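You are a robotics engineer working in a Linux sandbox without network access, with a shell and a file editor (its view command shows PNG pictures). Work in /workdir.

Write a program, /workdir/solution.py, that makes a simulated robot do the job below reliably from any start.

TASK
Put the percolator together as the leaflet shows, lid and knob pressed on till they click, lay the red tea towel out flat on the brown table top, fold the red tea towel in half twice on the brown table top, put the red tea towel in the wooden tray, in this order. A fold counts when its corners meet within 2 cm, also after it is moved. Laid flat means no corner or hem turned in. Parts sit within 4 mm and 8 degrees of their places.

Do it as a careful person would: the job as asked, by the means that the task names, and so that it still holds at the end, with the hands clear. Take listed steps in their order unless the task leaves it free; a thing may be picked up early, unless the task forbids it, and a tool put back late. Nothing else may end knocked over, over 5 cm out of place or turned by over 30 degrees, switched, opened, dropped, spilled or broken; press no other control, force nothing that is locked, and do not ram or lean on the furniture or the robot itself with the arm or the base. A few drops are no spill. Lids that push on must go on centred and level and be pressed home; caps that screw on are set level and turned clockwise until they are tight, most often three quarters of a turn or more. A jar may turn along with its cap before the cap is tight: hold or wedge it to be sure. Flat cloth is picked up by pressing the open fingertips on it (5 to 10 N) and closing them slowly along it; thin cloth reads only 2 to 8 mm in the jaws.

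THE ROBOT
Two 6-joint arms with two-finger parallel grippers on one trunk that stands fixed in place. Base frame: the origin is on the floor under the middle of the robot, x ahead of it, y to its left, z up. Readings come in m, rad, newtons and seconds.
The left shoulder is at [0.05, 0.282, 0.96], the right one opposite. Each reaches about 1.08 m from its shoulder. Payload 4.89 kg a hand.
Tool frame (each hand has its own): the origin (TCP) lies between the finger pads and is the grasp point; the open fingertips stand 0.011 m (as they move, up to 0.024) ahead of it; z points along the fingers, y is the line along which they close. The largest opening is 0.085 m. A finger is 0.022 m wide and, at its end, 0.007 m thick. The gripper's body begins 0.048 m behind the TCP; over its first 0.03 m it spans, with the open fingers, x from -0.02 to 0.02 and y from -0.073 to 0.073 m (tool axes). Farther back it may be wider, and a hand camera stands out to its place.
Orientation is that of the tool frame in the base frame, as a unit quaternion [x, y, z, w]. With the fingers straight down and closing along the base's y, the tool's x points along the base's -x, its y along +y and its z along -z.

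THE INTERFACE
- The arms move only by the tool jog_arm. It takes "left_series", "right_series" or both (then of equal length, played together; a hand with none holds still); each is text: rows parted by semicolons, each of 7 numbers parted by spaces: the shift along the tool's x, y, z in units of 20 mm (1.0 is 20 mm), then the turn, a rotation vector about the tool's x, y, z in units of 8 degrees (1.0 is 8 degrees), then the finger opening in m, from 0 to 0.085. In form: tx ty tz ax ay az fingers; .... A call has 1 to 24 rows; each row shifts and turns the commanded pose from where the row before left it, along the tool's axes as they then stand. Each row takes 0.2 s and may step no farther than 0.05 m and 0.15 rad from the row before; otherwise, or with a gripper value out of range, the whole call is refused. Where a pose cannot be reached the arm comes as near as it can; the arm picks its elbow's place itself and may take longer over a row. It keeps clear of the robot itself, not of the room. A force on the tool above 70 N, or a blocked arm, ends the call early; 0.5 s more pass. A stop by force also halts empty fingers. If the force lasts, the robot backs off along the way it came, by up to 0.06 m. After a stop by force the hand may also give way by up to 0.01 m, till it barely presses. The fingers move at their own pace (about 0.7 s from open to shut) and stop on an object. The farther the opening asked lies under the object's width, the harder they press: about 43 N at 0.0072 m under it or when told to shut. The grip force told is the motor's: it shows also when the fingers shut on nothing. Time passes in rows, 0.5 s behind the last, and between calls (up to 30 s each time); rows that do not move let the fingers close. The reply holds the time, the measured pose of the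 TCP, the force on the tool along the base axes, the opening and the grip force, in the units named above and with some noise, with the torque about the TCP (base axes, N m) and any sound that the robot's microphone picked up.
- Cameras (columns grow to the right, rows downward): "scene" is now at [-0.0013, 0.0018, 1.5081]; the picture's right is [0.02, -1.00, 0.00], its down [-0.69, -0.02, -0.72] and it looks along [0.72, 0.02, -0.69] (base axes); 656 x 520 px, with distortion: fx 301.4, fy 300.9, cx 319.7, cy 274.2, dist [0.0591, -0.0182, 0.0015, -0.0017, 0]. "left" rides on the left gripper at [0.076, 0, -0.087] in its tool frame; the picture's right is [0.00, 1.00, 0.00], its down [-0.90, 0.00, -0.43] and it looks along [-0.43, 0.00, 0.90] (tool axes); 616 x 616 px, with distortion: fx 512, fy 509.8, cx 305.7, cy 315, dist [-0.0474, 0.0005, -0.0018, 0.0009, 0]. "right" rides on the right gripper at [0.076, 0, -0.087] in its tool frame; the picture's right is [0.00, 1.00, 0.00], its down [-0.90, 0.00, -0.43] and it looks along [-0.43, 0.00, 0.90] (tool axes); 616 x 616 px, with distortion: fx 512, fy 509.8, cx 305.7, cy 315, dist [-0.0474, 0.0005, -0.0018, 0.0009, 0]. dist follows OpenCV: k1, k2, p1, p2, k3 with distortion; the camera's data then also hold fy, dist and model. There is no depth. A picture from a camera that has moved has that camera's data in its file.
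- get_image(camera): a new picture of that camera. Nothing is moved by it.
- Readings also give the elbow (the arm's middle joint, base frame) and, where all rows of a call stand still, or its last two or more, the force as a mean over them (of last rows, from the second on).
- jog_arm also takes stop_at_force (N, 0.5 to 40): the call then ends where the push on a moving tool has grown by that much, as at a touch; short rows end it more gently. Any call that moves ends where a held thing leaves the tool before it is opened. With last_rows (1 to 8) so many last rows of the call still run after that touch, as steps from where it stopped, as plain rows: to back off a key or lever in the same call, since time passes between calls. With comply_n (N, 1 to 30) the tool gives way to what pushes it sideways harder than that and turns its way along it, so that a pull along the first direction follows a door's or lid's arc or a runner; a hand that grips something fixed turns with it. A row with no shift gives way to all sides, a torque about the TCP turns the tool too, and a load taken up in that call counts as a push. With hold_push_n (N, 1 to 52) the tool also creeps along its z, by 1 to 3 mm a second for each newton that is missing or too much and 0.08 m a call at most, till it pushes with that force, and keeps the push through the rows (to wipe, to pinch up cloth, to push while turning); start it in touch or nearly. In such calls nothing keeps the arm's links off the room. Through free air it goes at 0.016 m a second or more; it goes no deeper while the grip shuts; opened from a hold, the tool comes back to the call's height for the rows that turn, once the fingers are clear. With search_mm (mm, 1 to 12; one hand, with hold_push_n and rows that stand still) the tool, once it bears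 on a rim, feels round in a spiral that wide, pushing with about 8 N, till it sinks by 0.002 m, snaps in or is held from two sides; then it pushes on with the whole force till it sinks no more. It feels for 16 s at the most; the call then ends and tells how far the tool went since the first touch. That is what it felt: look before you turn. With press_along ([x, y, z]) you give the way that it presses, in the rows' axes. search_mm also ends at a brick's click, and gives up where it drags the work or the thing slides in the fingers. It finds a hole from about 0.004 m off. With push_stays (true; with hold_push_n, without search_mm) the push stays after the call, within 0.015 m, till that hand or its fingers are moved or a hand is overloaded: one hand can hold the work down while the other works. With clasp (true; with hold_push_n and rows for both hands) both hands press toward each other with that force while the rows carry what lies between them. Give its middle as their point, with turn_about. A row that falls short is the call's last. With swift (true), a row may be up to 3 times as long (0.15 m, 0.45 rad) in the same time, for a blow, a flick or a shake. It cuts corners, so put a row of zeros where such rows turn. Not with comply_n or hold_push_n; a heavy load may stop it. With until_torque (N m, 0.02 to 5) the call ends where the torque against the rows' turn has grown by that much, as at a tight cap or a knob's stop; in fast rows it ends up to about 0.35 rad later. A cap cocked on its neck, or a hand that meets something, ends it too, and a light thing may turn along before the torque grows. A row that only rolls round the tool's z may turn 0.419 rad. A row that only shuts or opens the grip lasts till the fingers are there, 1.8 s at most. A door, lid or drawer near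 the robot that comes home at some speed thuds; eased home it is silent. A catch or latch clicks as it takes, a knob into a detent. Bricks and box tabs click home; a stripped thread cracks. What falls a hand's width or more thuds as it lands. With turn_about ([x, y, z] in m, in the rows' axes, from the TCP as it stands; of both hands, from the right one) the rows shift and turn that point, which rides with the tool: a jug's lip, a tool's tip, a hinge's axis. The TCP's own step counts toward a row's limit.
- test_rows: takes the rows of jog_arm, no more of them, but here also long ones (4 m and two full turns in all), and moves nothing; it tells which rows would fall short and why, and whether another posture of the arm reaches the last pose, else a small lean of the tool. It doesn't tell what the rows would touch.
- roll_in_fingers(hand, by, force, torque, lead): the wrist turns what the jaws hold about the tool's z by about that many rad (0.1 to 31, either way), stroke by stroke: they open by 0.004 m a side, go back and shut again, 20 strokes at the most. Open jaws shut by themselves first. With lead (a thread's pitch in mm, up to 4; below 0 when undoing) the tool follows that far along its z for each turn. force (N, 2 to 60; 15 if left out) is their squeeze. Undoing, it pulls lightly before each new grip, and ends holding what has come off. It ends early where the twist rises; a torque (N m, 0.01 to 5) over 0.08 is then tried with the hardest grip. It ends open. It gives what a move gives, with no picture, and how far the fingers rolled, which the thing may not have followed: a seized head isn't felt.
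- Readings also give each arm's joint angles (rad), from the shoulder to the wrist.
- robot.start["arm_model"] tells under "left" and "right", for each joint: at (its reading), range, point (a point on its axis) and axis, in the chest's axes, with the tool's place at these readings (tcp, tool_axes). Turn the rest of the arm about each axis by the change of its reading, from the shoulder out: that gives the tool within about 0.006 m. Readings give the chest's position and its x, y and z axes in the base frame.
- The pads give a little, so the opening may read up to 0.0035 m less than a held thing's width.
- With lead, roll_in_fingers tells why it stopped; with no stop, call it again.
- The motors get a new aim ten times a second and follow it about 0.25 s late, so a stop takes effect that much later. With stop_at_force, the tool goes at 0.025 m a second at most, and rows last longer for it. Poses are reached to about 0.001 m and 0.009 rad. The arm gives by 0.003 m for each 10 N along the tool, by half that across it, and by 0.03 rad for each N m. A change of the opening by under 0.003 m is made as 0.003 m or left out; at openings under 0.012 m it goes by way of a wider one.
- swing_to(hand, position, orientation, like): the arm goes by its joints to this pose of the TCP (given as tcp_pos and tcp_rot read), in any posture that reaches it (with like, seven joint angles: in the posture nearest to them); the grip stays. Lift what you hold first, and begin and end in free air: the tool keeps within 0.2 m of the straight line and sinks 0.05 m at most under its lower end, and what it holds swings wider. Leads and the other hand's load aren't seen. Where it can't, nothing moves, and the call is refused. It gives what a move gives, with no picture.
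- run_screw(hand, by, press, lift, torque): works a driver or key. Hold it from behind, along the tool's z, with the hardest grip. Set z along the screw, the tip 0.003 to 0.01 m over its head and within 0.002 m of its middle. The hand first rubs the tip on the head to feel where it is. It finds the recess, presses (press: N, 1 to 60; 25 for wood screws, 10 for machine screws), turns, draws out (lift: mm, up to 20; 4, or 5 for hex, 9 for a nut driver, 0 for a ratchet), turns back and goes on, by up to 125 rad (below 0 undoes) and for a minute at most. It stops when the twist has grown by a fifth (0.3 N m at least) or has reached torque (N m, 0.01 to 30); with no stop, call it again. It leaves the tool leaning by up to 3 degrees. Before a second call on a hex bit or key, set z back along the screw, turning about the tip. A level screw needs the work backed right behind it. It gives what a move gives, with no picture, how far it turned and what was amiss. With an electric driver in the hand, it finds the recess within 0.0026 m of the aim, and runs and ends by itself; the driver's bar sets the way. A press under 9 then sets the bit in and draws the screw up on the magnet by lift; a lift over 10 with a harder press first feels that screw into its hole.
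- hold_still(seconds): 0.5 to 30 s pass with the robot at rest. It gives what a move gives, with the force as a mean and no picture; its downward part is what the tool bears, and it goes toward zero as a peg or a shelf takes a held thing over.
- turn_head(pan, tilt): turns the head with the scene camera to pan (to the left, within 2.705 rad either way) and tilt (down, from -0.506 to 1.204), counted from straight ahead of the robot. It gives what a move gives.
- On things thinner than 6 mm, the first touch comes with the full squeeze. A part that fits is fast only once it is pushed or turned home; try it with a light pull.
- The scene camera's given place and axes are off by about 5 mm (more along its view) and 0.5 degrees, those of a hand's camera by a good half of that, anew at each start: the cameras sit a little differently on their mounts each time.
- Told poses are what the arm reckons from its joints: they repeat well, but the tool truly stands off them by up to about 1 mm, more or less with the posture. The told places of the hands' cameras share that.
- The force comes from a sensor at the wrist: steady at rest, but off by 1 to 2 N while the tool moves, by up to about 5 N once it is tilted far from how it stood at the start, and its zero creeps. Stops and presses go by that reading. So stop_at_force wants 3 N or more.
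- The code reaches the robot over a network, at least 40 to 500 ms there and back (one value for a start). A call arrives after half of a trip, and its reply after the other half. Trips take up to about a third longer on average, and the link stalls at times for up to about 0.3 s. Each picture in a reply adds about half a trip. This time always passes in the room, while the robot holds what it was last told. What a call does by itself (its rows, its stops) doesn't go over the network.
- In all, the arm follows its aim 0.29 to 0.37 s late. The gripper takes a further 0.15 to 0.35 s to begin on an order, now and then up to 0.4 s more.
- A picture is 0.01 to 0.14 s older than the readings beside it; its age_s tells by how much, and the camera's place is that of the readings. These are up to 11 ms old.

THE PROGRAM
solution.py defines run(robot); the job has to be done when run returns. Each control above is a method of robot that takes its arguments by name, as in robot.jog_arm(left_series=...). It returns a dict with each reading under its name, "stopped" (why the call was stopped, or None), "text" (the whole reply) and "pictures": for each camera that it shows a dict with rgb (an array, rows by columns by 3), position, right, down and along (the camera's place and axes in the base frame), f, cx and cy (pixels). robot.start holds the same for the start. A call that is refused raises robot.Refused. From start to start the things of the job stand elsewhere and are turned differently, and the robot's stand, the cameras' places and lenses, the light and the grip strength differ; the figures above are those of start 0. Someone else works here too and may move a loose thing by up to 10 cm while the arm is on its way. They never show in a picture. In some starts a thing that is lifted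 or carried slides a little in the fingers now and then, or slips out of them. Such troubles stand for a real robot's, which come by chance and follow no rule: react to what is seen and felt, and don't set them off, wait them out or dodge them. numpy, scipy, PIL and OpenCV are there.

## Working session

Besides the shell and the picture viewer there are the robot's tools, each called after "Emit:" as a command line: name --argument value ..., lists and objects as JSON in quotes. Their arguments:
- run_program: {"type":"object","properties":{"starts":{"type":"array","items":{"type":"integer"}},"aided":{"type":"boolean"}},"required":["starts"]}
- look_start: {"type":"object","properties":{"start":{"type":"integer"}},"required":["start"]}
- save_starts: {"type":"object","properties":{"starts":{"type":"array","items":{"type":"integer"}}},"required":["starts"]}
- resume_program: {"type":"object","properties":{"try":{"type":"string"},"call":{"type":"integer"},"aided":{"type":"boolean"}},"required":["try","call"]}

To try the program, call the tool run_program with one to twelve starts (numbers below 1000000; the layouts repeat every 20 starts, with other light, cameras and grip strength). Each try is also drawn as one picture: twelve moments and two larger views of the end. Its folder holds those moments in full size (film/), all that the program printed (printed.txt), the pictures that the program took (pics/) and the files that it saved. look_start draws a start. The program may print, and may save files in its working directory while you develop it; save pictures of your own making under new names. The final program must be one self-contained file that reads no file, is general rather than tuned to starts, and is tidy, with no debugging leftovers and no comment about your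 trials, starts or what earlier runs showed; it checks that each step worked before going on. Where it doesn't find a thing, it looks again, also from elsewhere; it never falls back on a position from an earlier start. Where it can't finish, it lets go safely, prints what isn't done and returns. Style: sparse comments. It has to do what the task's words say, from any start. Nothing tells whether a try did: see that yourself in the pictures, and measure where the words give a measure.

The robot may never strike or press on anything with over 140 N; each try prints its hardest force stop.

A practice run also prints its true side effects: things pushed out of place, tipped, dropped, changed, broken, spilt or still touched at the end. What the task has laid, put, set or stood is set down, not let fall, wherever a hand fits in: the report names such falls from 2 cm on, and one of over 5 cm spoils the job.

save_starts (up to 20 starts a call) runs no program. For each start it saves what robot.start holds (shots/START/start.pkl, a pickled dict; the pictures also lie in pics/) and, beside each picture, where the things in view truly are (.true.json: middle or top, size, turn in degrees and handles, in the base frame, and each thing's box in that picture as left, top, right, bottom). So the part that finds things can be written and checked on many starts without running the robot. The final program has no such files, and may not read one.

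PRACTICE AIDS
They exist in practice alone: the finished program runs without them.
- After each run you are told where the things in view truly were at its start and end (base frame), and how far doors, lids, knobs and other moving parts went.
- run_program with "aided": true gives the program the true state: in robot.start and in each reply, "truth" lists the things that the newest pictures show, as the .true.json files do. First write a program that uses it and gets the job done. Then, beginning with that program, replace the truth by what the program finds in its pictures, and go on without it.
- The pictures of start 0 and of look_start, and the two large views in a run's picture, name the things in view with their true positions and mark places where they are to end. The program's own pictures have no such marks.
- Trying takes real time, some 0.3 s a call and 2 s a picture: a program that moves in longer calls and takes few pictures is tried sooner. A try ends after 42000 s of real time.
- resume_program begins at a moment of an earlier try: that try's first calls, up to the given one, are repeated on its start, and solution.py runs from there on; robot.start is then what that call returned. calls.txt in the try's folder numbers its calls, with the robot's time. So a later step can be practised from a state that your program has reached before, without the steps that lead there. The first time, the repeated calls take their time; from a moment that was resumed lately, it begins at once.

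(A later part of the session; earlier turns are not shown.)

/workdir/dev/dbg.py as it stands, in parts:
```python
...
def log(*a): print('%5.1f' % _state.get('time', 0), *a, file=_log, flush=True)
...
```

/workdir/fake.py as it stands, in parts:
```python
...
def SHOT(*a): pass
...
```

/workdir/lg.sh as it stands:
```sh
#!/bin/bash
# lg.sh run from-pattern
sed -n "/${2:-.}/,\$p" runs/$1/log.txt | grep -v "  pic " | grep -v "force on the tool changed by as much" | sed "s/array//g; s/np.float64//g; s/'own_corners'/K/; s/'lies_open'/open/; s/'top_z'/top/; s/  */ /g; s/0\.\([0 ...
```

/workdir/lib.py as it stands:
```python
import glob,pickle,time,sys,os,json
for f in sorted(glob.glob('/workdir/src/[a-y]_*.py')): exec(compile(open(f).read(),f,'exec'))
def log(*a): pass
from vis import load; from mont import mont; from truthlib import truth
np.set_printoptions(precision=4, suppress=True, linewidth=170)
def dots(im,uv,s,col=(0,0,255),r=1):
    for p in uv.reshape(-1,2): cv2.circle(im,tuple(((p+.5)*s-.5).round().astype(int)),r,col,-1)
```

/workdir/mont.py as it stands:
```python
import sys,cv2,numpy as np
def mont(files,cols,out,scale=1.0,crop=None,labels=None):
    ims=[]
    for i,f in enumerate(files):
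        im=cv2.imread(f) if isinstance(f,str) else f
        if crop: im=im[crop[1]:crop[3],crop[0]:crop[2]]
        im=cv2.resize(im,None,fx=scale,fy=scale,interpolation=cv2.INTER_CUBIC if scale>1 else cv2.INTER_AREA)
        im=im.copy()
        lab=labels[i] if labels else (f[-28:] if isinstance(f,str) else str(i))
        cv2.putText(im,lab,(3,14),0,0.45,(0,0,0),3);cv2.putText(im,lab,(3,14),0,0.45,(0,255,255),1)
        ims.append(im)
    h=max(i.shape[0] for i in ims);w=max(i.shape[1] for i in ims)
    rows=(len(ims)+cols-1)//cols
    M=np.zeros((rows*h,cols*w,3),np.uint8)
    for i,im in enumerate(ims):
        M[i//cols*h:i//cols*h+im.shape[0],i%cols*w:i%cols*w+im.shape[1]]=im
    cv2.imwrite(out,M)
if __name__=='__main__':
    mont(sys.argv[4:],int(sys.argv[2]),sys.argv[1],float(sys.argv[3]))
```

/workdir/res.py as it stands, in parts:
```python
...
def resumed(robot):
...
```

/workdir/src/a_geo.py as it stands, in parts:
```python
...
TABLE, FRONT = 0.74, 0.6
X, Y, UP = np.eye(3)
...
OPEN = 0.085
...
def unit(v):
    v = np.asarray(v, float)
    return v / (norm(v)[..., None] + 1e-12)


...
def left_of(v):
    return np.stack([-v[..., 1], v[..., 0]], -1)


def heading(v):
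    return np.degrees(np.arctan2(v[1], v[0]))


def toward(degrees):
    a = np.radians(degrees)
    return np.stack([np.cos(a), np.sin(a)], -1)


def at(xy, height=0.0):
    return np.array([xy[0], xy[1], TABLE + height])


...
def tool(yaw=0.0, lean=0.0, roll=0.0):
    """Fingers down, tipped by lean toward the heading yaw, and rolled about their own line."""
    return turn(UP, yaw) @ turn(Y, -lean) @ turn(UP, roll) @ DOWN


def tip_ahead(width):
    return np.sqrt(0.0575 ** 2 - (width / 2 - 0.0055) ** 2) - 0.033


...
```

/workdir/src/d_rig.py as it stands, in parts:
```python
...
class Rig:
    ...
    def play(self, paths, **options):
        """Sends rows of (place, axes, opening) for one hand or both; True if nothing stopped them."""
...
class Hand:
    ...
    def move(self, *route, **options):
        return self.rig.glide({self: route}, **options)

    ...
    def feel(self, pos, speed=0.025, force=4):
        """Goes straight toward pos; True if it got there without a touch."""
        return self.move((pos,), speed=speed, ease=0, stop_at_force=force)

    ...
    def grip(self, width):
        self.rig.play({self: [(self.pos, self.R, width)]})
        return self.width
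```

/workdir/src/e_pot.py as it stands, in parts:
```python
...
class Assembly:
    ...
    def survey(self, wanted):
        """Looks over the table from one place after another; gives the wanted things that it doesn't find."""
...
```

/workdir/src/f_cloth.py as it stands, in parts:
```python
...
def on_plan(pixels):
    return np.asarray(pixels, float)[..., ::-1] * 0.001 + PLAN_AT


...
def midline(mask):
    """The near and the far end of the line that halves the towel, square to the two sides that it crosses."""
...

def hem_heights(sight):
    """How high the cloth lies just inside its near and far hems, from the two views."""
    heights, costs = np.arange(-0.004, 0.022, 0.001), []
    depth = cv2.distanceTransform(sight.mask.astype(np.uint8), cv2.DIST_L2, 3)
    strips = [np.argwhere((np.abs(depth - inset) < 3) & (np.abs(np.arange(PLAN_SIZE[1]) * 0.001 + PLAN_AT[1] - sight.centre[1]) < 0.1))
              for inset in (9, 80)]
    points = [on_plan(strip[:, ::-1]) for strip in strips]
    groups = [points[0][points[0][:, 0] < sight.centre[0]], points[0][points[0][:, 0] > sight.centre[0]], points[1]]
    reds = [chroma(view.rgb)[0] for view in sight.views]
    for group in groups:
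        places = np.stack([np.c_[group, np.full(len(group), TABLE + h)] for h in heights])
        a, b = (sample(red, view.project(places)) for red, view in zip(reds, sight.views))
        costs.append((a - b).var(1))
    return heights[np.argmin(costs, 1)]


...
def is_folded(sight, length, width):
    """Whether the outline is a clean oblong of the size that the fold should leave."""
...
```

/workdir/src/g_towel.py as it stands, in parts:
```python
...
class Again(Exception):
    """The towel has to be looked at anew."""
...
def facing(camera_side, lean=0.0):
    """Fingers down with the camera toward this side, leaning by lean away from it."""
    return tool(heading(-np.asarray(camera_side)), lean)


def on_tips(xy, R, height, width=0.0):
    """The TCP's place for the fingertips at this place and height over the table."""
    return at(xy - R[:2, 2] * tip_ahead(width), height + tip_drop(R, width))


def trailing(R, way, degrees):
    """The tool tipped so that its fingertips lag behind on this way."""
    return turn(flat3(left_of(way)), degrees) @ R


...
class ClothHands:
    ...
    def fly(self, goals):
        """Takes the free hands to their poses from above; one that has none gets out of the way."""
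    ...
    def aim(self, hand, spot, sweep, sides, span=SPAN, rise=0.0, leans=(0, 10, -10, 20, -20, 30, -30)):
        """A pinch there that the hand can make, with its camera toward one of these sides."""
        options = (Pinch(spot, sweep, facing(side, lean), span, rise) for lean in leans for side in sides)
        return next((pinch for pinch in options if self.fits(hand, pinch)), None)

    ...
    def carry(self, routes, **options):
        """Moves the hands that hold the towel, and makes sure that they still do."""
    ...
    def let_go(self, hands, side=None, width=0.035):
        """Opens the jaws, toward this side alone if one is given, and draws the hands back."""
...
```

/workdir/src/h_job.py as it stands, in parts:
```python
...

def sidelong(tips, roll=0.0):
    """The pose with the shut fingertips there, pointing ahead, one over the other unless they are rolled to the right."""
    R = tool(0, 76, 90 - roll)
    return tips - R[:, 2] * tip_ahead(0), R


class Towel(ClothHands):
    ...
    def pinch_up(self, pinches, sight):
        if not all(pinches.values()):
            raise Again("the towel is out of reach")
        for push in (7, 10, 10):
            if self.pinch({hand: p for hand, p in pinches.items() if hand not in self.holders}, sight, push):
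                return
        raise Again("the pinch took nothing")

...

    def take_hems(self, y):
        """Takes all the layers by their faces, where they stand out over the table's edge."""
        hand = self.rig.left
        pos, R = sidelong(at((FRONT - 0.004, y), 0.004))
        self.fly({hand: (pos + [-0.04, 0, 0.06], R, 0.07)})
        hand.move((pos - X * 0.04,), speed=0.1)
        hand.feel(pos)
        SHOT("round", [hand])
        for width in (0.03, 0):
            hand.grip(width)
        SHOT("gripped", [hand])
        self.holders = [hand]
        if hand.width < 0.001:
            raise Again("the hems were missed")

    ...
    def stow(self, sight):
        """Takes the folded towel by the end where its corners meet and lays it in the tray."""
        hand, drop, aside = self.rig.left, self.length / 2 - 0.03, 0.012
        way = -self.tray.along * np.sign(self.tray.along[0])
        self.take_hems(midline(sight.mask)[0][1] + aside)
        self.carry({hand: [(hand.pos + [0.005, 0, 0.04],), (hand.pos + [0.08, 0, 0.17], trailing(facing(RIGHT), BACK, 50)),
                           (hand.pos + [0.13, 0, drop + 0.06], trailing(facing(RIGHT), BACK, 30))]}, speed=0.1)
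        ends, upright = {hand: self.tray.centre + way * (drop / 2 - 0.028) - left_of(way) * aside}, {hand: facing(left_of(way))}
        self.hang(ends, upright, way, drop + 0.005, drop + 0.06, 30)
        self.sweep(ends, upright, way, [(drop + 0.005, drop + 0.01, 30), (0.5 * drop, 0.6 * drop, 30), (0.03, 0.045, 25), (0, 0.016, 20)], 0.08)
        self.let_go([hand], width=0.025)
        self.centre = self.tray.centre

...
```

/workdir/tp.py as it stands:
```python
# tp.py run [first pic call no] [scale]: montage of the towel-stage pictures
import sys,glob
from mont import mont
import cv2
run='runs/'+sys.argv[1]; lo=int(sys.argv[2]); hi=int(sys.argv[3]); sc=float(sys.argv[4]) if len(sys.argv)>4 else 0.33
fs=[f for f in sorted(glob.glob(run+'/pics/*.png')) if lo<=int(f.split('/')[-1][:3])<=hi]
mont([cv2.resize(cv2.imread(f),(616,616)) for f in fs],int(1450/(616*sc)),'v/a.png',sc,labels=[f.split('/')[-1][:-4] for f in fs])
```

```bash
cd /workdir; ./lg.sh 033_start106 "331.8 flat" 330; echo; ./lg.sh 033_start109 "373.7 fold" 330
```

```text
331.8 flat? Oblong(centre=([ .801, -.007]), along=([-.019, .999]), length=(.419), width=(.248)) .965 [.414 .241 .416 .245] [.007 .002 .001 .004] [94, 88, 85, 82] [.004 .021 .003]
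335.7 moved? 0.0 0.02 0.33 11534 3688
335.7 moved? 0.0 0.08 0.36 11871 3754
338.4 over [(([ .694, -.007, 0.77 ]), 44.5, ([ 1., 0., -0.])), (([ .891 , -.003, .769]), 44.5, ([ 0., -0., 0.]))] {K: [[.682, -.214, .741], [.892, -.209, .753], [.884, .202, .743], [.677, .198, .749]], open: 0.88, top: .753} 
345.3 shut [(([ .697, -.008, .766]), 2.9, ([2., 1., 7.])), (([ .892, -.003, .767]), 3.2, ([ 1., -0., 8.]))] {K: [[.683, -.197, .741], [.893, -.188, .752], [.883, .185, .743], [.675, .173, .749]], open: 0.8, top: .758} 
347.1 lifted [(([ .697, -.008, .771]), 2.3, ([ 1., 1., -0.])), (([ .891, -.003, .771]), 3.2, ([ 0., -0., 0.]))] {K: [[.683, -.197, .741], [.893, -.188, .752], [.882, .184, .743], [.675, .172, .749]], open: 0.79, top: .766} 
353.6 hung [(([.564 , .074, .989]), 2.0), (([ .564 , -.121, .987]), 2.9)] {K: [[.526, .095, .781], [.508, -.089, .791], [.601, -0.1, .781], [.569, .082, .779]], open: 0.09, top: .984} 
359.2 down [(([.816, .076, .773]), 2.0, ([ 0., 0., -0.])), (([ .818, -.121, .776]), 2.9, ([-1., 1., 5.]))] {K: [[.624, .096, .742], [.629, -.111, .754], [0.64, -.117, .741], [.625, .091, .741]], open: 0.43, top: .768} MEET [ 5 18 202 207 209 214]
361.6 opened [(([.828, .076, .772]), 23.6, ([-0., 1., -0.])), (([ .829, -.122, .772]), 23.9, ([-0., 1., 0.]))] {K: [[.625, .096, .742], [.629, -.111, .754], [0.64, -.116, .741], [.626, .091, .741]], open: 0.44, top: .755} MEET [ 5 18 202 207 207 213]
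368.5 sight True [ .732 -.025] [([.839, .095], 90, (0.78)), ([.627, .097], 85, (0.54)), ([.628, -.143], 107, (-0.36)), ([.841, -.131], 114, (-1.34))] {K: [[.625, .096, .742], [.629, -.111, .754], [0.64, -.116, .741], [.626, .091, .741]], open: 0.44, top: .761}
368.5 folded? [-2.3956 6.2569] .966
368.5 edge? [ .626 -.025] .037
371.9 moved? 0.0 0.03 0.31 14792 878
378.8 stroked [(([ .616, -.025, .756]), 75.6, ([2., 0., 4.]))] {K: [[0.58, .095, .712], [.568, -.111, 0.74], [.587, -.117, .728], [0.59, .087, .708]], open: 0.42, top: .761} MEET [ 13 23 202 205 208 213]
383.9 sight True [ .691 -.024] [([.775, .097], 89, (0.78)), ([.779, -.129], 112, (-1.22))] {K: [[.585, .095, 0.71], [.568, -.111, .735], [.589, -.117, .726], [.596, .088, .707]], open: 0.41, top: .761}
383.9 edge? [ .563 -.024] -.081
394.6 round [(([ .572, -.024, .749]), 70.4, ([ 4., -0., -1.]))] {K: [[.586, .095, 0.71], [.568, -.111, .735], [.589, -.117, .726], [.596, .088, .707]], open: 0.41, top: .761} MEET [ 13 24 203 206 208 213]
397.8 gripped [(([ .572 , -.024, .749]), 2.3, ([ 3., -0., -1.]))] {K: [[.595, .088, .708], [0.57, -.108, .737], [.589, -.116, .726], [.599, .088, .707]], open: 0.4, top: .761} MEET [ 4 23 200 200 205 205]
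402.0 moved? 0.0 0.09 0.35 9725 4404
404.5 over [(([ .765, -.024, .768]), 43.9, ([0., 0., 1.]))] {K: [[.595, .088, .708], [0.57, -.108, .736], [0.59, -.116, .726], [.599, .088, .707]], open: 0.4, top: .761} MEET [ 4 24 200 200 205 205]
414.1 shut [(([ .767 , -.024, .766]), 5.9, ([1., 0., 8.]))] {K: [[0.58, .089, 0.72], [.574, -.109, .745], [.586, -.116, 0.73], [.583, .089, .717]], open: 0.38, top: .762} MEET [ 4 20 200 200 205 205]
415.6 lifted [(([ .766, -.024, .772]), 5.9, ([0., 0., 0.]))] {K: [[.581, .089, .718], [.574, -.109, .745], [.586, -.116, 0.73], [.584, .089, .716]], open: 0.38, top: .763} MEET [ 4 20 200 200 205 205]
420.6 trailed [(([.816, .118 , .897]), 2.9, ([-1., -0., -0.]))] {K: [[.615, .156, .788], [.619, .065, 0.76], [.646, .104, .741], [.653, .115, .741]], open: 0.18, top: .891} MEET [13 51 63 73 77 95]
426.6 trailed [(([ .814, -.145, .773]), 2.9, ([-1., 0., 0.]))] {K: [[.629, -.061, .748], [.612, -.079, .741], [.673, 0.05, .745], [0.67, .024, .744]], open: 0.28, top: .791} MEET [ 26 26 94 118 119 143]
426.6 down [(([ .814, -.145, .773]), 2.9, ([-1., 0., 0.]))] {K: [[.629, -.061, .748], [.612, -.079, .741], [.673, 0.05, .745], [0.67, .024, .744]], open: 0.28, top: .791} MEET [ 26 26 94 118 119 143]
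429.1 opened [(([ .814, -.156, .769]), 23.9, ([-0., 1., 2.]))] {K: [[.629, -.061, .748], [.612, -.079, .741], [.673, .051, .745], [0.67, .024, .744]], open: 0.29, top: .791} MEET [ 26 27 94 118 120 144]
442.2 stroked [(([ .642, -.058, .769]), 0.0, ([ 2., -8., 11.]))] {K: [[.632, -0.04, .742], [.613, -.078, .741], [.681, .058, .744], [.675, .032, .744]], open: 0.29, top: .782} MEET [ 27 42 84 110 126 152]
442.2 down [(([ .622, -.140, .762]), 2.3, ([ 3., 6., -2.]))] {K: [[.632, -0.04, .742], [.613, -.078, .741], [.681, .058, .744], [.675, .032, .744]], open: 0.29, top: .782} MEET [ 27 42 84 110 126 152]
445.4 opened [(([ .622, -.141, .762]), 14.0, ([ 4., 0., -1.]))] {K: [[.632, -.037, .742], [.612, -.076, .741], [.683, .061, .744], [.677, .036, .744]], open: 0.29, top: .782} MEET [ 26 44 86 110 130 154]
455.0 tray [.954 .495] .752 Oblong(centre=([.938 , .491]), along=([ .908, -.417]), length=.286, width=.216) 0.5
459.1 sight True [ .705 -.089] [([.714, .045], 94, (0.62)), ([.764, -.201], 101, (0.16)), ([0.82, -.101], 89, (-0.38))] {K: [[.637, -.034, .741], [.588, -.084, .741], [0.71, .044, .743], [.695, .022, .744]], open: 0.3, top: .783}
459.1 folded? [ 4.388 89.2401] .715
459.1 AGAIN (whole) the fold is not true
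463.2 tray [.954 .495] .747 Oblong(centre=([.937, .492]), along=([ .908, -.417]), length=.286, width=.216) 0.5
467.3 sight True [ .705 -.089] [([.715, .045], 94, (0.62)), ([.764, -.201], 102, (0.1)), ([0.82, -0.1], 91, (-0.31))] {K: [[.637, -.034, .741], [.588, -.084, .741], [0.71, .044, .743], [.695, .022, .744]], open: 0.3, top: .783}
467.3 flat? no Oblong(centre=([ .709, -.101]), along=([.707, .707]), length=(.214), width=(.214)) .713
467.3 == first [.714 .045]

373.7 folded? [-7.488 14.5399] .980
373.7 edge? [ .607 -.030] -.125
385.1 stroked [(([ .616, -.030, .756]), 75.6, ([ 1., -1., 3.]))] {K: [[.587, -.167, .741], [.579, .104, .742], [.585, .106, .656], [.598, -.162, .656]], open: 0.42, top: .749} 
391.1 sight True [ .680 -.030] [([.755, .108], 91, (0.66)), ([.754, -.169], 87, (0.56))] {K: [[.587, -.167, 0.74], [.579, .104, .742], [.588, .106, .655], [0.6, -.162, .656]], open: 0.42, top: .749}
391.1 edge? [ .565 -.030] -.005
402.7 round [(([ .572, -.030, .750]), 70.3, ([ 0., 3., -2.]))] {K: [[.587, -.167, 0.74], [.579, .104, .742], [.588, .106, .655], [0.6, -.162, .656]], open: 0.42, top: .749} 
406.8 gripped [(([ .572, -.030, 0.75 ]), 1.6, ([ 0., 3., -2.]))] {K: [[.587, -.167, .741], [.579, .104, .742], [.588, .106, .655], [0.6, -.162, .656]], open: 0.42, top: .749} 
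411.6 moved? 0.0 0.08 0.37 9737 4219
414.4 over [(([ .742 , -.030, .768]), 44.4, ([ 0., -1., -0.]))] {K: [[.587, -.167, .741], [.579, .104, .742], [.588, .106, .655], [0.6, -.162, .656]], open: 0.42, top: .749} 
419.9 shut [(([ .741 , -.030, .765]), 2.4, ([-0., -1., 7.]))] {K: [[.602, -.163, .747], [.593, .102, .748], [.586, .109, .669], [.595, -.162, .669]], open: 0.41, top: .757} 
422.0 lifted [(([ .741 , -.030, .770]), 2.4, ([-1., -0., -1.]))] {K: [[0.6, -.163, .749], [.593, .102, .748], [.585, .109, .669], [.596, -.162, .668]], open: 0.41, top: 0.76} 
427.6 trailed [(([.789, .118, .916 ]), 2.4, ([-1., -1., -1.]))] {K: [[.632, 0.08, .788], [.626, .162, .785], [.603, 0.19, .741], [.712, -.019, .748]], open: 0.24, top: .908} 
434.5 trailed [(([ .789, -.145, .773]), 2.4, ([-2., -3., -0.]))] {K: [[0.63, -.029, .742], [.633, -.019, .773], [.621, .056, .741], [.693, -0.09, .741]], open: 0.3, top: .777} MEET [ 33 82 85 88 98 163]
434.5 down [(([ .789, -.145, .773]), 2.4, ([-2., -3., -0.]))] {K: [[0.63, -.029, .742], [.633, -.019, .773], [.621, .056, .741], [.693, -0.09, .741]], open: 0.3, top: .777} MEET [ 33 82 85 88 98 163]
437.7 opened [(([ .789, -.155, .768]), 24.0, ([-0., -2., 1.]))] {K: [[0.63, -.029, .742], [.633, -.021, .771], [0.62, .053, .741], [.693, -0.09, .741]], open: 0.31, top: .777} MEET [ 30 81 83 88 96 161]
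452.4 stroked [(([ .644, -.053, .768]), 0.0, ([ -0., -42., 22.]))] {K: [[.632, -.012, .744], [.631, -0.01, .759], [.627, .068, .741], [.691, -.084, .742]], open: 0.3, top: .774} MEET [ 15 80 80 93 97 165]
452.4 down [(([ .623, -.129, .758]), 3.2, ([ -1., 41., -12.]))] {K: [[.632, -.012, .744], [.631, -0.01, .759], [.627, .068, .741], [.691, -.084, .742]], open: 0.3, top: .774} MEET [ 15 80 80 93 97 165]
456.7 !! 241 ["left hand out of reach, approached as far as the arm can: row 1 (row 1: the arm can't take that pose from this posture; short by 0.0 m and .087 rad)"]
456.7 opened [(([ .624, -.115, .759]), 5.6, ([-0., 10., -2.]))] {K: [[.633, .002, .744], [.633, .005, .763], [.636, .083, .741], [.688, -.076, .742]], open: 0.3, top: .774} MEET [ 19 81 81 95 100 167]
467.5 tray [.876 .327] .709 Oblong(centre=([.871, .332]), along=([.999, .012]), length=.286, width=.216) .712
```

```bash
cd /workdir
ls runs/032_start55/pics | grep png | tr '\n' ' '; python3 tp.py 032_start55 250 285 0.58; sed -n '/def run/,$p' runs/032_start55/solution.py | tail -5; grep -n "def fold_lengthwise" -A32 runs/032_start55/solution.py
```

```text
207_left.png 208_right.png 210_left.png 211_right.png 213_left.png 214_right.png 217_left.png 218_right.png 220_left.png 221_right.png 224_scene.png 226_left.png 227_right.png 229_left.png 230_right.png 233_left.png 234_right.png 237_left.png 240_left.png 243_left.png 244_right.png 248_left.png 250_left.png 253_left.png 255_right.png 257_right.png 260_right.png 262_right.png 265_left.png 266_right.png 268_left.png 270_left.png 272_right.png 274_right.png 278_left.png 279_right.png 281_left.png 284_left.png 287_left.png 288_right.png 292_left.png 294_left.png 297_left.png 299_scene.png 302_scene.png 304_left.png 306_left.png 309_left.png     try:
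        for step in (towel.fold_across, towel.tug, towel.fold_lengthwise, towel.tug, towel.stow):
            log('==',step.__name__)
            step(towel.survey())
    except Again as e: log('AGAIN', e)
1414:    def fold_lengthwise(self, sight):
1415-        """Lifts the doubled towel by the middles of its hems and of its crease, and trails the hanging halves down on the table."""
1416-        (left, right), (hems, crease) = self.hands, midline(sight.mask)
1417-        line, drop = unit(crease - hems), oblong(sight.mask).length / 2 - SPAN / 2
1418-        pinch = self.aim(right, crease - 0.014 * line, np.zeros(2), [-line])
1419-        if pinch is None:
1420-            raise Again("the crease is out of reach")
1421-        self.take_hems(hems[1] + line[1] * (FRONT - 0.015 - hems[0]))
1422-        if not self.pinch({right: pinch}, sight):
1423-            raise Again("the pinch took nothing")
1424-        near = left.pos + left.R[:, 2] * tip_ahead(0)
1425-        x, gap = FRONT + 0.04, norm(pinch.spot - near[:2])
1426-        routes = {hand: [(hand.pos + UP * 0.03,)] for hand in self.hands}
1427-        for y, height, lean, roll in ((0.125, drop + 0.03, 15, 0), (0.115, drop + 0.008, 20, 0), (0.005, drop - 0.03, 25, 10),
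1428-                                      (-0.105, 0.028, 30, 55), (-0.135, 0.008, 25, 85)):
1429-            R = trailing(turn(UP, -heading(line)) @ pinch.R, RIGHT, lean)
1430-            routes[left].append(sidelong(at((x, y - 0.008 * roll / 85), height + 0.009), roll))
1431-            routes[right].append((on_tips((x + gap, y), R, height), R))
1432-        self.carry({hand: route[:2] for hand, route in routes.items()}, speed=0.1)
1433-        self.rig.wait()
1434-        SHOT("hung", self.hands)
1435-        self.carry({hand: route[2:] for hand, route in routes.items()}, speed=0.1)
1436-        self.let_go([left], width=0.014)
1437-        self.let_go([right], RIGHT, 0.024)
1438-        self.centre = np.array([x + gap / 2, -0.135 + drop / 2])
1439-
1440-    def stow(self, sight):
1441-        """Takes the folded towel by the end where its corners meet and lays it in the tray."""
1442-        hand, (hems, crease) = self.rig.left, midline(sight.mask)
1443-        way, drop = -self.tray.along * np.sign(self.tray.along[0]), norm(crease - hems) - 0.027
1444-        self.take_hems(hems[1] + 0.012)
1445-        self.carry({hand: [(hand.pos + [0.005, 0, 0.04],), (hand.pos + [0.08, 0, 0.17], trailing(facing(RIGHT), BACK, 50)),
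1446-                           (hand.pos + [0.13, 0, drop + 0.06], trailing(facing(RIGHT), BACK, 30))]}, speed=0.1)
```

View /workdir/v/a.png

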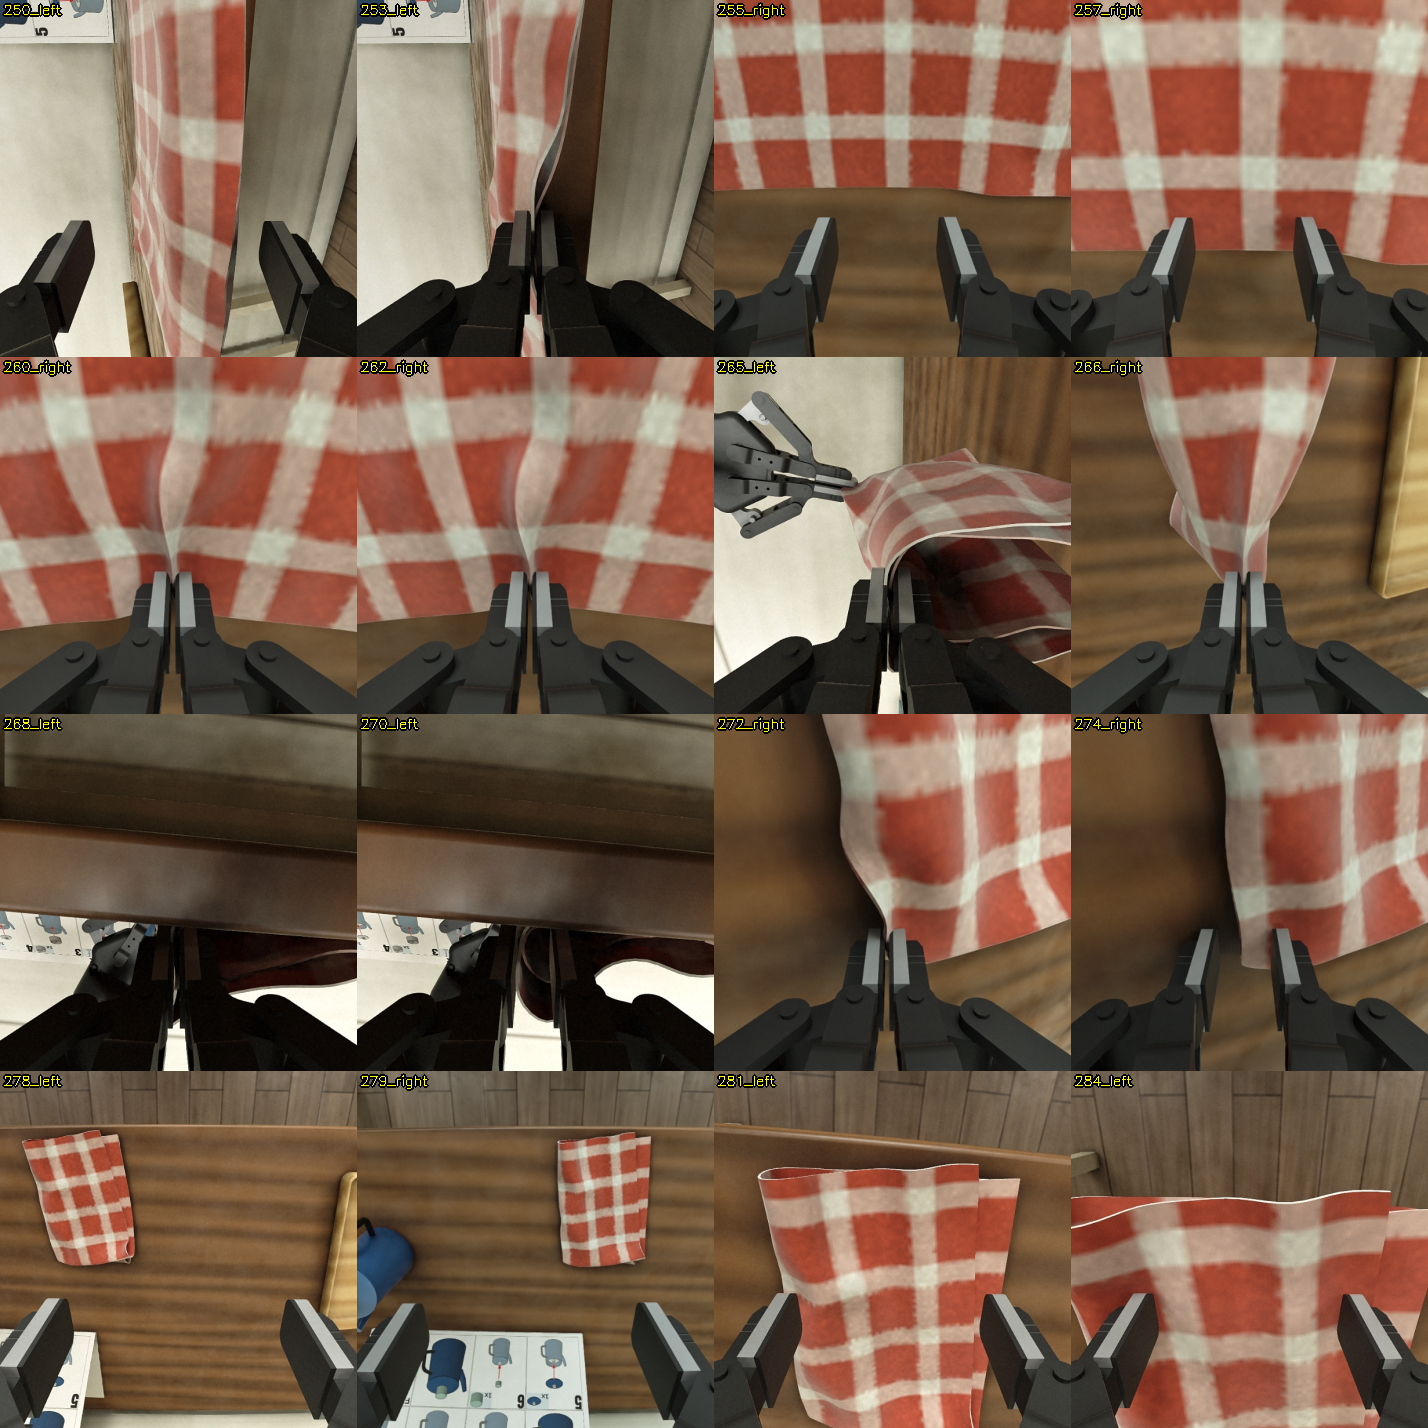

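```bash
cd /workdir; ./lg.sh 028_start55 . 300 | grep -E "K:" | sed 's/\[(.*{K/ {K/' | cut -c1-200 | head -30; echo; ./lg.sh 033_start110 "410.6 flat" 300 | grep -E "K:" | sed 's/\[(.*{K/ {K/' | cut -c1-200; echo;  ./lg.sh 033_start108 "400.3 flat" 300 | grep -E "K:" | sed 's/\[(.*{K/ {K/' | cut -c1-200; python3 -c "import mujoco" ; python3 -c "import numba"; which gcc g++ cc clang
```

```text
359.7 sight True [.766 .009]  {K: [[.913, -.074, .741], [.795, .176, .741], [.798, .181, .742], [.912, -.067, .743]], open: 0.51, top: .752}
368.8 over  {K: [[.913, -.074, .741], [.795, .176, .741], [.798, .181, .742], [.912, -.067, .743]], open: 0.52, top: .752} MEET [ 6 7 270 273 276 280]
380.9 shut  {K: [[.912, -.056, .741], [.806, .161, .741], [.809, .165, .742], [.909, -.044, .742]], open: 0.45, top: .765} MEET [ 5 12 229 232 242 244]
382.9 lifted  {K: [[.912, -.056, .741], [.806, .161, .741], [.809, .164, .743], [.909, -.045, .742]], open: 0.46, top: 0.77} MEET [ 5 11 230 232 242 243]
388.6 hung  {K: [[.839, .134, .773], [.839, .138, .776], [.817, 0.14, .782], [.858, .139, .789]], open: 0.09, top: .914} MEET [ 5 23 23 25 25 42]
392.6 down  {K: [[.789, 0.14, .741], [.784, .138, .741], [.768, .142, .741], [.784, 0.14, .745]], open: 0.25, top: .769} MEET [ 4 5 6 16 17 21]
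395.1 opened  {K: [[0.79, .139, .741], [.785, .138, .741], [0.77, .142, .741], [.782, 0.14, .745]], open: 0.26, top: .761} MEET [ 5 5 9 13 16 20]
401.9 sight True [.721 .037]  {K: [[0.79, .139, .741], [.785, .138, .741], [0.77, .142, .741], [.782, 0.14, .746]], open: 0.26, top: .763}
408.3 over  {K: [[0.79, .139, .741], [.785, .138, .741], [0.77, .142, .741], [.782, 0.14, .746]], open: 0.26, top: .762} MEET [ 5 6 9 13 16 20]
421.2 shut  {K: [[.784, .125, .764], [0.77, .128, .743], [.748, .126, .744], [.774, .119, .771]], open: 0.25, top: .781} MEET [14 22 25 30 38 41]
423.1 lifted  {K: [[.783, .122, 0.77], [0.77, .125, .749], [.748, .124, .754], [.773, .116, .777]], open: 0.25, top: .783} MEET [14 23 25 30 35 39]
429.3 hung  {K: [[0.79, .467, .769], [.814, 0.41, .745], [.902, .459, 0.82], [.863, .464, 0.99]], open: 0.16, top: .996} 
434.4 down  {K: [[.778, .457, .758], [.816, .408, .745], [.851, .471, .783], [.719, .427, .771]], open: 0.19, top: .835} 
436.7 opened  {K: [[.779, .458, .759], [.816, .408, .745], [.854, .469, .782], [.711, .424, .747]], open: 0.2, top: .832} 
439.0 unpatted  {K: [[.779, .458, .759], [.816, .408, .745], [.854, .469, .782], [.711, .424, .747]], open: 0.2, top: .832} 
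447.5 patted  {K: [[.779, .458, .759], [.816, .408, .745], [.854, 0.47, .782], [.711, .422, .747]], open: 0.21, top: .832} 
454.0 patted  {K: [[.779, .458, .759], [.816, .408, .745], [.854, 0.47, .782], [.711, .422, .747]], open: 0.21, top: .831} 
457.1 end  {K: [[.779, .458, .759], [.816, .408, .745], [.854, 0.47, .782], [.711, .422, .747]], open: 0.21, top: .831} 

417.8 over  {K: [[.641, .205, .741], [.911, .178, .741], [.898, -.226, .741], [0.64, -.208, .751]], open: 0.96, top: .751} 
428.3 shut  {K: [[.631, .181, .741], [.906, .172, .741], [.909, -.202, .741], [.644, -.195, .752]], open: 0.91, top: .765} 
431.2 lifted  {K: [[.631, .181, .741], [.906, .171, .741], [.908, -.202, .741], [.644, -.195, .752]], open: 0.91, top: 0.77} 
438.4 hung  {K: [[.556, .101, .776], [0.58, -.163, .791], [.545, -.173, .792], [.539, .089, .777]], open: 0.09, top: .994} MEET [ 21 36 256 262 266 275]
444.3 down  {K: [[.637, .114, .743], [.633, -.161, .741], [.631, -.166, .742], [0.63, .101, .751]], open: 0.48, top: .773} MEET [ 5 17 262 267 275 280]
447.1 opened  {K: [[.638, .115, .742], [.635, -0.16, .741], [.633, -.165, .742], [0.63, .101, .751]], open: 0.52, top: .754} MEET [ 5 18 261 266 275 280]
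454.6 sight True [ .735 -.022]  {K: [[.638, .115, .742], [.635, -0.16, .741], [.633, -.165, .742], [0.63, .101, .751]], open: 0.52, top: .754}
466.0 stroked  {K: [[.577, .115, .728], [.578, -0.16, 0.73], [.575, -.166, .731], [.567, .101, .731]], open: 0.51, top: .754} MEET [ 7 17 261 267 275 281]

406.5 over  {K: [[.685, -.202, .741], [0.89, -.207, .752], [.871, .204, .743], [.701, .208, .747]], open: 0.82, top: .757} 
423.5 shut  {K: [[0.7, -.193, .741], [.906, -.183, .751], [.878, .181, .743], [.709, .191, .747]], open: 0.75, top: .758} 
425.8 lifted  {K: [[0.7, -.193, .741], [.908, -.174, .756], [.866, .173, .743], [0.71, .191, .747]], open: 0.74, top: .763} 
432.6 hung  {K: [[.548, .081, .776], [.514, -.143, .798], [.565, -.056, .799], [.566, .077, .774]], open: 0.1, top: .981} MEET [ 19 101 135 140 227 228]
438.0 down  {K: [[.622, .084, .742], [.643, -.127, .763], [.655, -.059, .741], [.622, 0.08, .741]], open: 0.4, top: .768} MEET [ 4 72 143 147 209 213]
440.4 opened  {K: [[.624, .084, .742], [.643, -.126, .763], [.656, -.058, .741], [.624, 0.08, .741]], open: 0.43, top: .767} MEET [ 4 73 142 146 208 212]
447.0 sight True [ .730 -.025]  {K: [[.624, .084, .742], [.643, -.126, .763], [.656, -.058, .741], [.624, 0.08, .741]], open: 0.43, top: .767}
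456.9 stroked  {K: [[.577, .085, .735], [.574, -.126, .759], [.594, -0.06, 0.74], [0.58, .081, 0.73]], open: 0.42, top: .767} MEET [ 7 72 142 146 209 212]
462.0 sight True [ .690 -.033]  {K: [[.579, .084, 0.73], [.574, -.125, .751], [.594, -0.06, .739], [.582, 0.08, .726]], open: 0.41, top: .768}Traceback (most recent call last):
  File "<string>", line 1, in <module>
    import numba
ModuleNotFoundError: No module named 'numba'
which: no gcc in (/usr/local/sbin:/usr/local/bin:/usr/sbin:/usr/bin:/sbin:/bin)
which: no g++ in (/usr/local/sbin:/usr/local/bin:/usr/sbin:/usr/bin:/sbin:/bin)
which: no cc in (/usr/local/sbin:/usr/local/bin:/usr/sbin:/usr/bin:/sbin:/bin)
which: no clang in (/usr/local/sbin:/usr/local/bin:/usr/sbin:/usr/bin:/sbin:/bin)
```

```bash
cd /workdir; cp -r src src_old9; python3 - <<'EOF'
p='src/h_job.py'; s=open(p).read()
a=s.index("    def take_hems(self, y):"); b=s.index("    def stow(self, sight):")
s=s[:a]+'''    def take_hems(self, y, yaw):
        """Takes all the layers by their faces where they stand out over the table's edge; the lower finger rises along its front."""
        hand = self.rig.left
        pos, R = sidelong(at((FRONT - 0.004, y), 0.004), yaw)
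        rows = [(pos + 0.9 * X * (tip_ahead(0) - tip_ahead(w) + 0.12 * w) - UP * 0.07 * w, R, w) for w in np.linspace(OPEN, 0, 10)]
        self.fly({hand: (pos + [-0.04, 0, 0.06], R, OPEN)})
        hand.move((rows[0][0] - X * 0.055,), speed=0.1)
        hand.feel(rows[0][0])
        SHOT("round", [hand])
        self.rig.play({hand: rows})
        hand.grip(0)
        SHOT("gripped", [hand])
        self.holders = [hand]
        if hand.width < 0.001:
            raise Again("the hems were missed")

    def fold_lengthwise(self, sight):
        """Takes the left end of the doubled towel by its corners and by its crease, and turns it over onto the right end."""
        (left, right), (near, crease) = self.hands, midline(sight.mask)
        line = unit(crease - near)
        side, front, far = left_of(line), near + line * (FRONT - 0.004 - near[0]), crease - 0.011 * line
        (front, reach), (far, wide) = span_at(sight.mask, front, line, 0.035), span_at(sight.mask, far, line, -0.015)
        reach, wide = reach - 0.017, wide - 0.041
        log("ends", front, reach, far, wide, heading(line))
        self.take_hems((front + side * reach)[1], heading(line))
        self.pinch_up({right: self.aim(right, far + side * wide, -side * 0.018, [-line], 0.036, leans=[0])}, sight)
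        front = (left.pos + left.R[:, 2] * tip_ahead(0))[:2] - side * reach
        routes, upright = {hand: [] for hand in self.hands}, facing(-line)
        for angle in range(15, 181, 15):
            across, up = toward(angle)
            height, R = 0.7 * reach * up + 0.005 + 0.007 * angle / 180, trailing(upright, -side, 40 * angle / 180)
            routes[left].append(sidelong(at(front + side * reach * across, height), heading(line), angle))
            routes[right].append((on_tips(far + side * wide * across, R, height * (0.6 + 0.4 * wide / reach)), R))
        for part in (slice(6), slice(6, None)):
            if not self.carry({hand: route[part] for hand, route in routes.items()}, speed=0.08):
                raise Again("the way was blocked")
            SHOT("turned", self.hands)
        self.let_go([right], -side, 0.024)
        self.let_go([left], width=0.012)
        self.centre = (front + far - side * reach) / 2

'''+s[b:]
s=s.replace('''def sidelong(tips, roll=0.0):''','''def sidelong(tips, yaw, roll=0.0):''').replace("R = tool(0, 76, 90 - roll)","R = tool(yaw, 76, 90 - roll)")
s=s.replace("self.take_hems(midline(sight.mask)[0][1] + aside)","self.take_hems(midline(sight.mask)[0][1] + aside, 0)")
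open(p,'w').write(s)
p='src/f_cloth.py'; s=open(p).read()
s=s.replace('''def hem_heights(sight):''','''def span_at(mask, point, line, ahead):
    """The middle and the half of the towel's span across this line at the point, as measured a little ahead of it."""
    points = on_plan(np.argwhere(mask)[:, ::-1]) - point
    across = points[np.abs(points @ line - ahead) < 0.01] @ left_of(line)
    return point + left_of(line) * across.mean(), len(across) * 1e-6 / 0.02 / 2


def hem_heights(sight):''')
open(p,'w').write(s)
EOF
cat > dev/x4.py <<'EOF'
def run(robot):
    rig,pot,towel=resumed(robot); towel.length,towel.width=0.42,0.28; towel.centre=np.array([0.69,-0.03])
    try:
        towel.fold_lengthwise(towel.survey())
        s=towel.survey(); is_folded(s,0.21,0.14)
    except Again as e: log('AGAIN', e)
EOF
python3 res.py 010_start55 dev/x4.py; python3 fake.py 15 16 9 | grep -E "fold2|stow" | cut -c1-220; sed -n '200,210p' runs/032_start55/calls.txt; ./lg.sh 032_start55 . 100 | head -24
```

```text
15 fold2 None t=45 (0.055, 'right', [0.76, -0.19, 0.809], 179) gap (0.107, 0, 20, 38) 0 [] []
15 fold2s None t=45 (0.083, 'right', [0.732, -0.155, 0.788], -179) gap (0.082, 0, 20, 40) 0 [] []
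15 stow None t=30 (0.024, 'left', [0.731, 0.439, 0.781], -86) gap (0.217, 19, 5, 17) 0 [] []
15 stows None t=29 (0.036, 'left', [0.749, 0.44, 0.781], -86) gap (0.229, 20, 5, 17) 0 [] []
16 fold2 None t=45 (0.055, 'right', [0.76, -0.19, 0.809], 179) gap (0.107, 0, 20, 38) 0 [] []
16 fold2s None t=45 (0.083, 'right', [0.732, -0.155, 0.788], -179) gap (0.082, 0, 20, 40) 0 [] []
16 stow None t=30 (0.024, 'left', [0.826, 0.343, 0.781], -64) gap (0.217, 19, 5, 17) 0 [] []
16 stows None t=29 (0.036, 'left', [0.841, 0.351, 0.781], -64) gap (0.229, 20, 5, 17) 0 [] []
9 fold2 None t=45 (0.055, 'right', [0.76, -0.19, 0.809], 179) gap (0.107, 0, 20, 38) 0 [] []
9 fold2s None t=45 (0.08, 'right', [0.728, 0.078, 0.77], -179) gap (0.082, 0, 20, 40) 0 [] []
9 stow None t=30 (0.024, 'left', [0.797, 0.344, 0.781], -89) gap (0.217, 19, 5, 17) 0 [] []
9 stows None t=29 (0.036, 'left', [0.814, 0.344, 0.781], -89) gap (0.229, 20, 5, 17) 0 [] []
200 362.3 s get_image
201 364.7 s jog_arm
202 368.7 s jog_arm
203 368.9 s get_image
204 371.0 s jog_arm
205 374.1 s jog_arm
206 374.2 s get_image
207 374.5 s get_image
208 380.5 s jog_arm
209 382.5 s jog_arm
210 382.7 s get_image
 0.0 == fold_across
309.9 sight True [.797 .002] [([.923, .212], 93, (0.63)), ([.656, .214], 83, (0.53)), ([.663, -0.2],
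313.9 moved? 0.0 0.08 0.36 11618 4168
313.9 moved? 0.0 0.09 0.36 11874 4357
316.7 over [(([.680, .000, .770]), 44.0, ([ 0., -1., -0.])), (([.900, .004, .770]), 44.4, ([1., 0., 
334.4 shut [(([.684, .001, .768]), 2.0, ([0., 1., 8.])), (([.903, .005, .766]), 2.0, ([2., 2., 8.]))
336.4 lifted [(([.683, .001, .772]), 2.0, ([-0., -1., -2.])), (([.903, .004, .770]), 2.0, ([ 0., 0.,
343.1 hung [(([.563, .089, .990]), 2.0), (([ .564, -.130, .991]), 2.0)] {K: [[.541, -.166, .781], [.
348.9 down [(([.820, .089, .775]), 2.0, ([-0., -1., 1.])), (([ .818, -.132, .773]), 2.0, ([ 0., -0.,
351.5 opened [(([.831, .089, .773]), 24.0, ([-1., -2., 1.])), (([ .830, -.132, .772]), 24.4, ([ 0., 
354.0 == tug
358.5 sight True [ .727 -.026] [([.834, -.164], 87, (0.74)), ([.627, -.165], 94, (0.56)), ([.834, .1
362.2 moved? 0.12 0.09 0.28 14316 1416
368.7 tugged [(([ .618, -.025, .756]), 75.6, ([ 2., -0., 4.]))] {K: [[.576, -.165, .739], [.574, .10
371.0 == fold_lengthwise
374.1 sight True [ .672 -.024] [([.782, -.161], 90, (0.8)), ([0.78, .113], 86, (0.57)), ([.566, 0.12
382.5 before [(([ .532, -.026, .749]), 70.4, ([ 1., -2., -2.]))] {K: [[.577, -.164, .736], [.574, .1
385.4 round [(([ .571, -.026, .750]), 70.4, ([ 1., -3., -2.]))] {K: [[.577, -.164, .736], [.574, .10
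389.0 gripped [(([ .571, -.026, .750]), 2.4, ([ 1., -2., -2.]))] {K: [[.575, -.162, .739], [.573, .1
393.3 moved? 0.0 0.09 0.34 10296 4110
395.8 over [(([ .763, -.022, .769]), 44.4, ([0., 0., 0.]))] {K: [[.575, -.162, .739], [.573, .105, .
406.1 shut [(([ .764 , -.021, .766]), 2.0, ([-1., -0., 8.]))] {K: [[.593, -.163, .751], [.583, .106,
407.8 lifted [(([ .763, -.022, .771]), 2.0, ([ 0., 0., -0.]))] {K: [[.592, -.164, 0.75], [.583, .106
412.8 hung [(([.616, .124, .916]), 2.4, ([ 1., -2., -3.])), (([.808, .119, .927]), 2.0, ([0., 0., 0.
```

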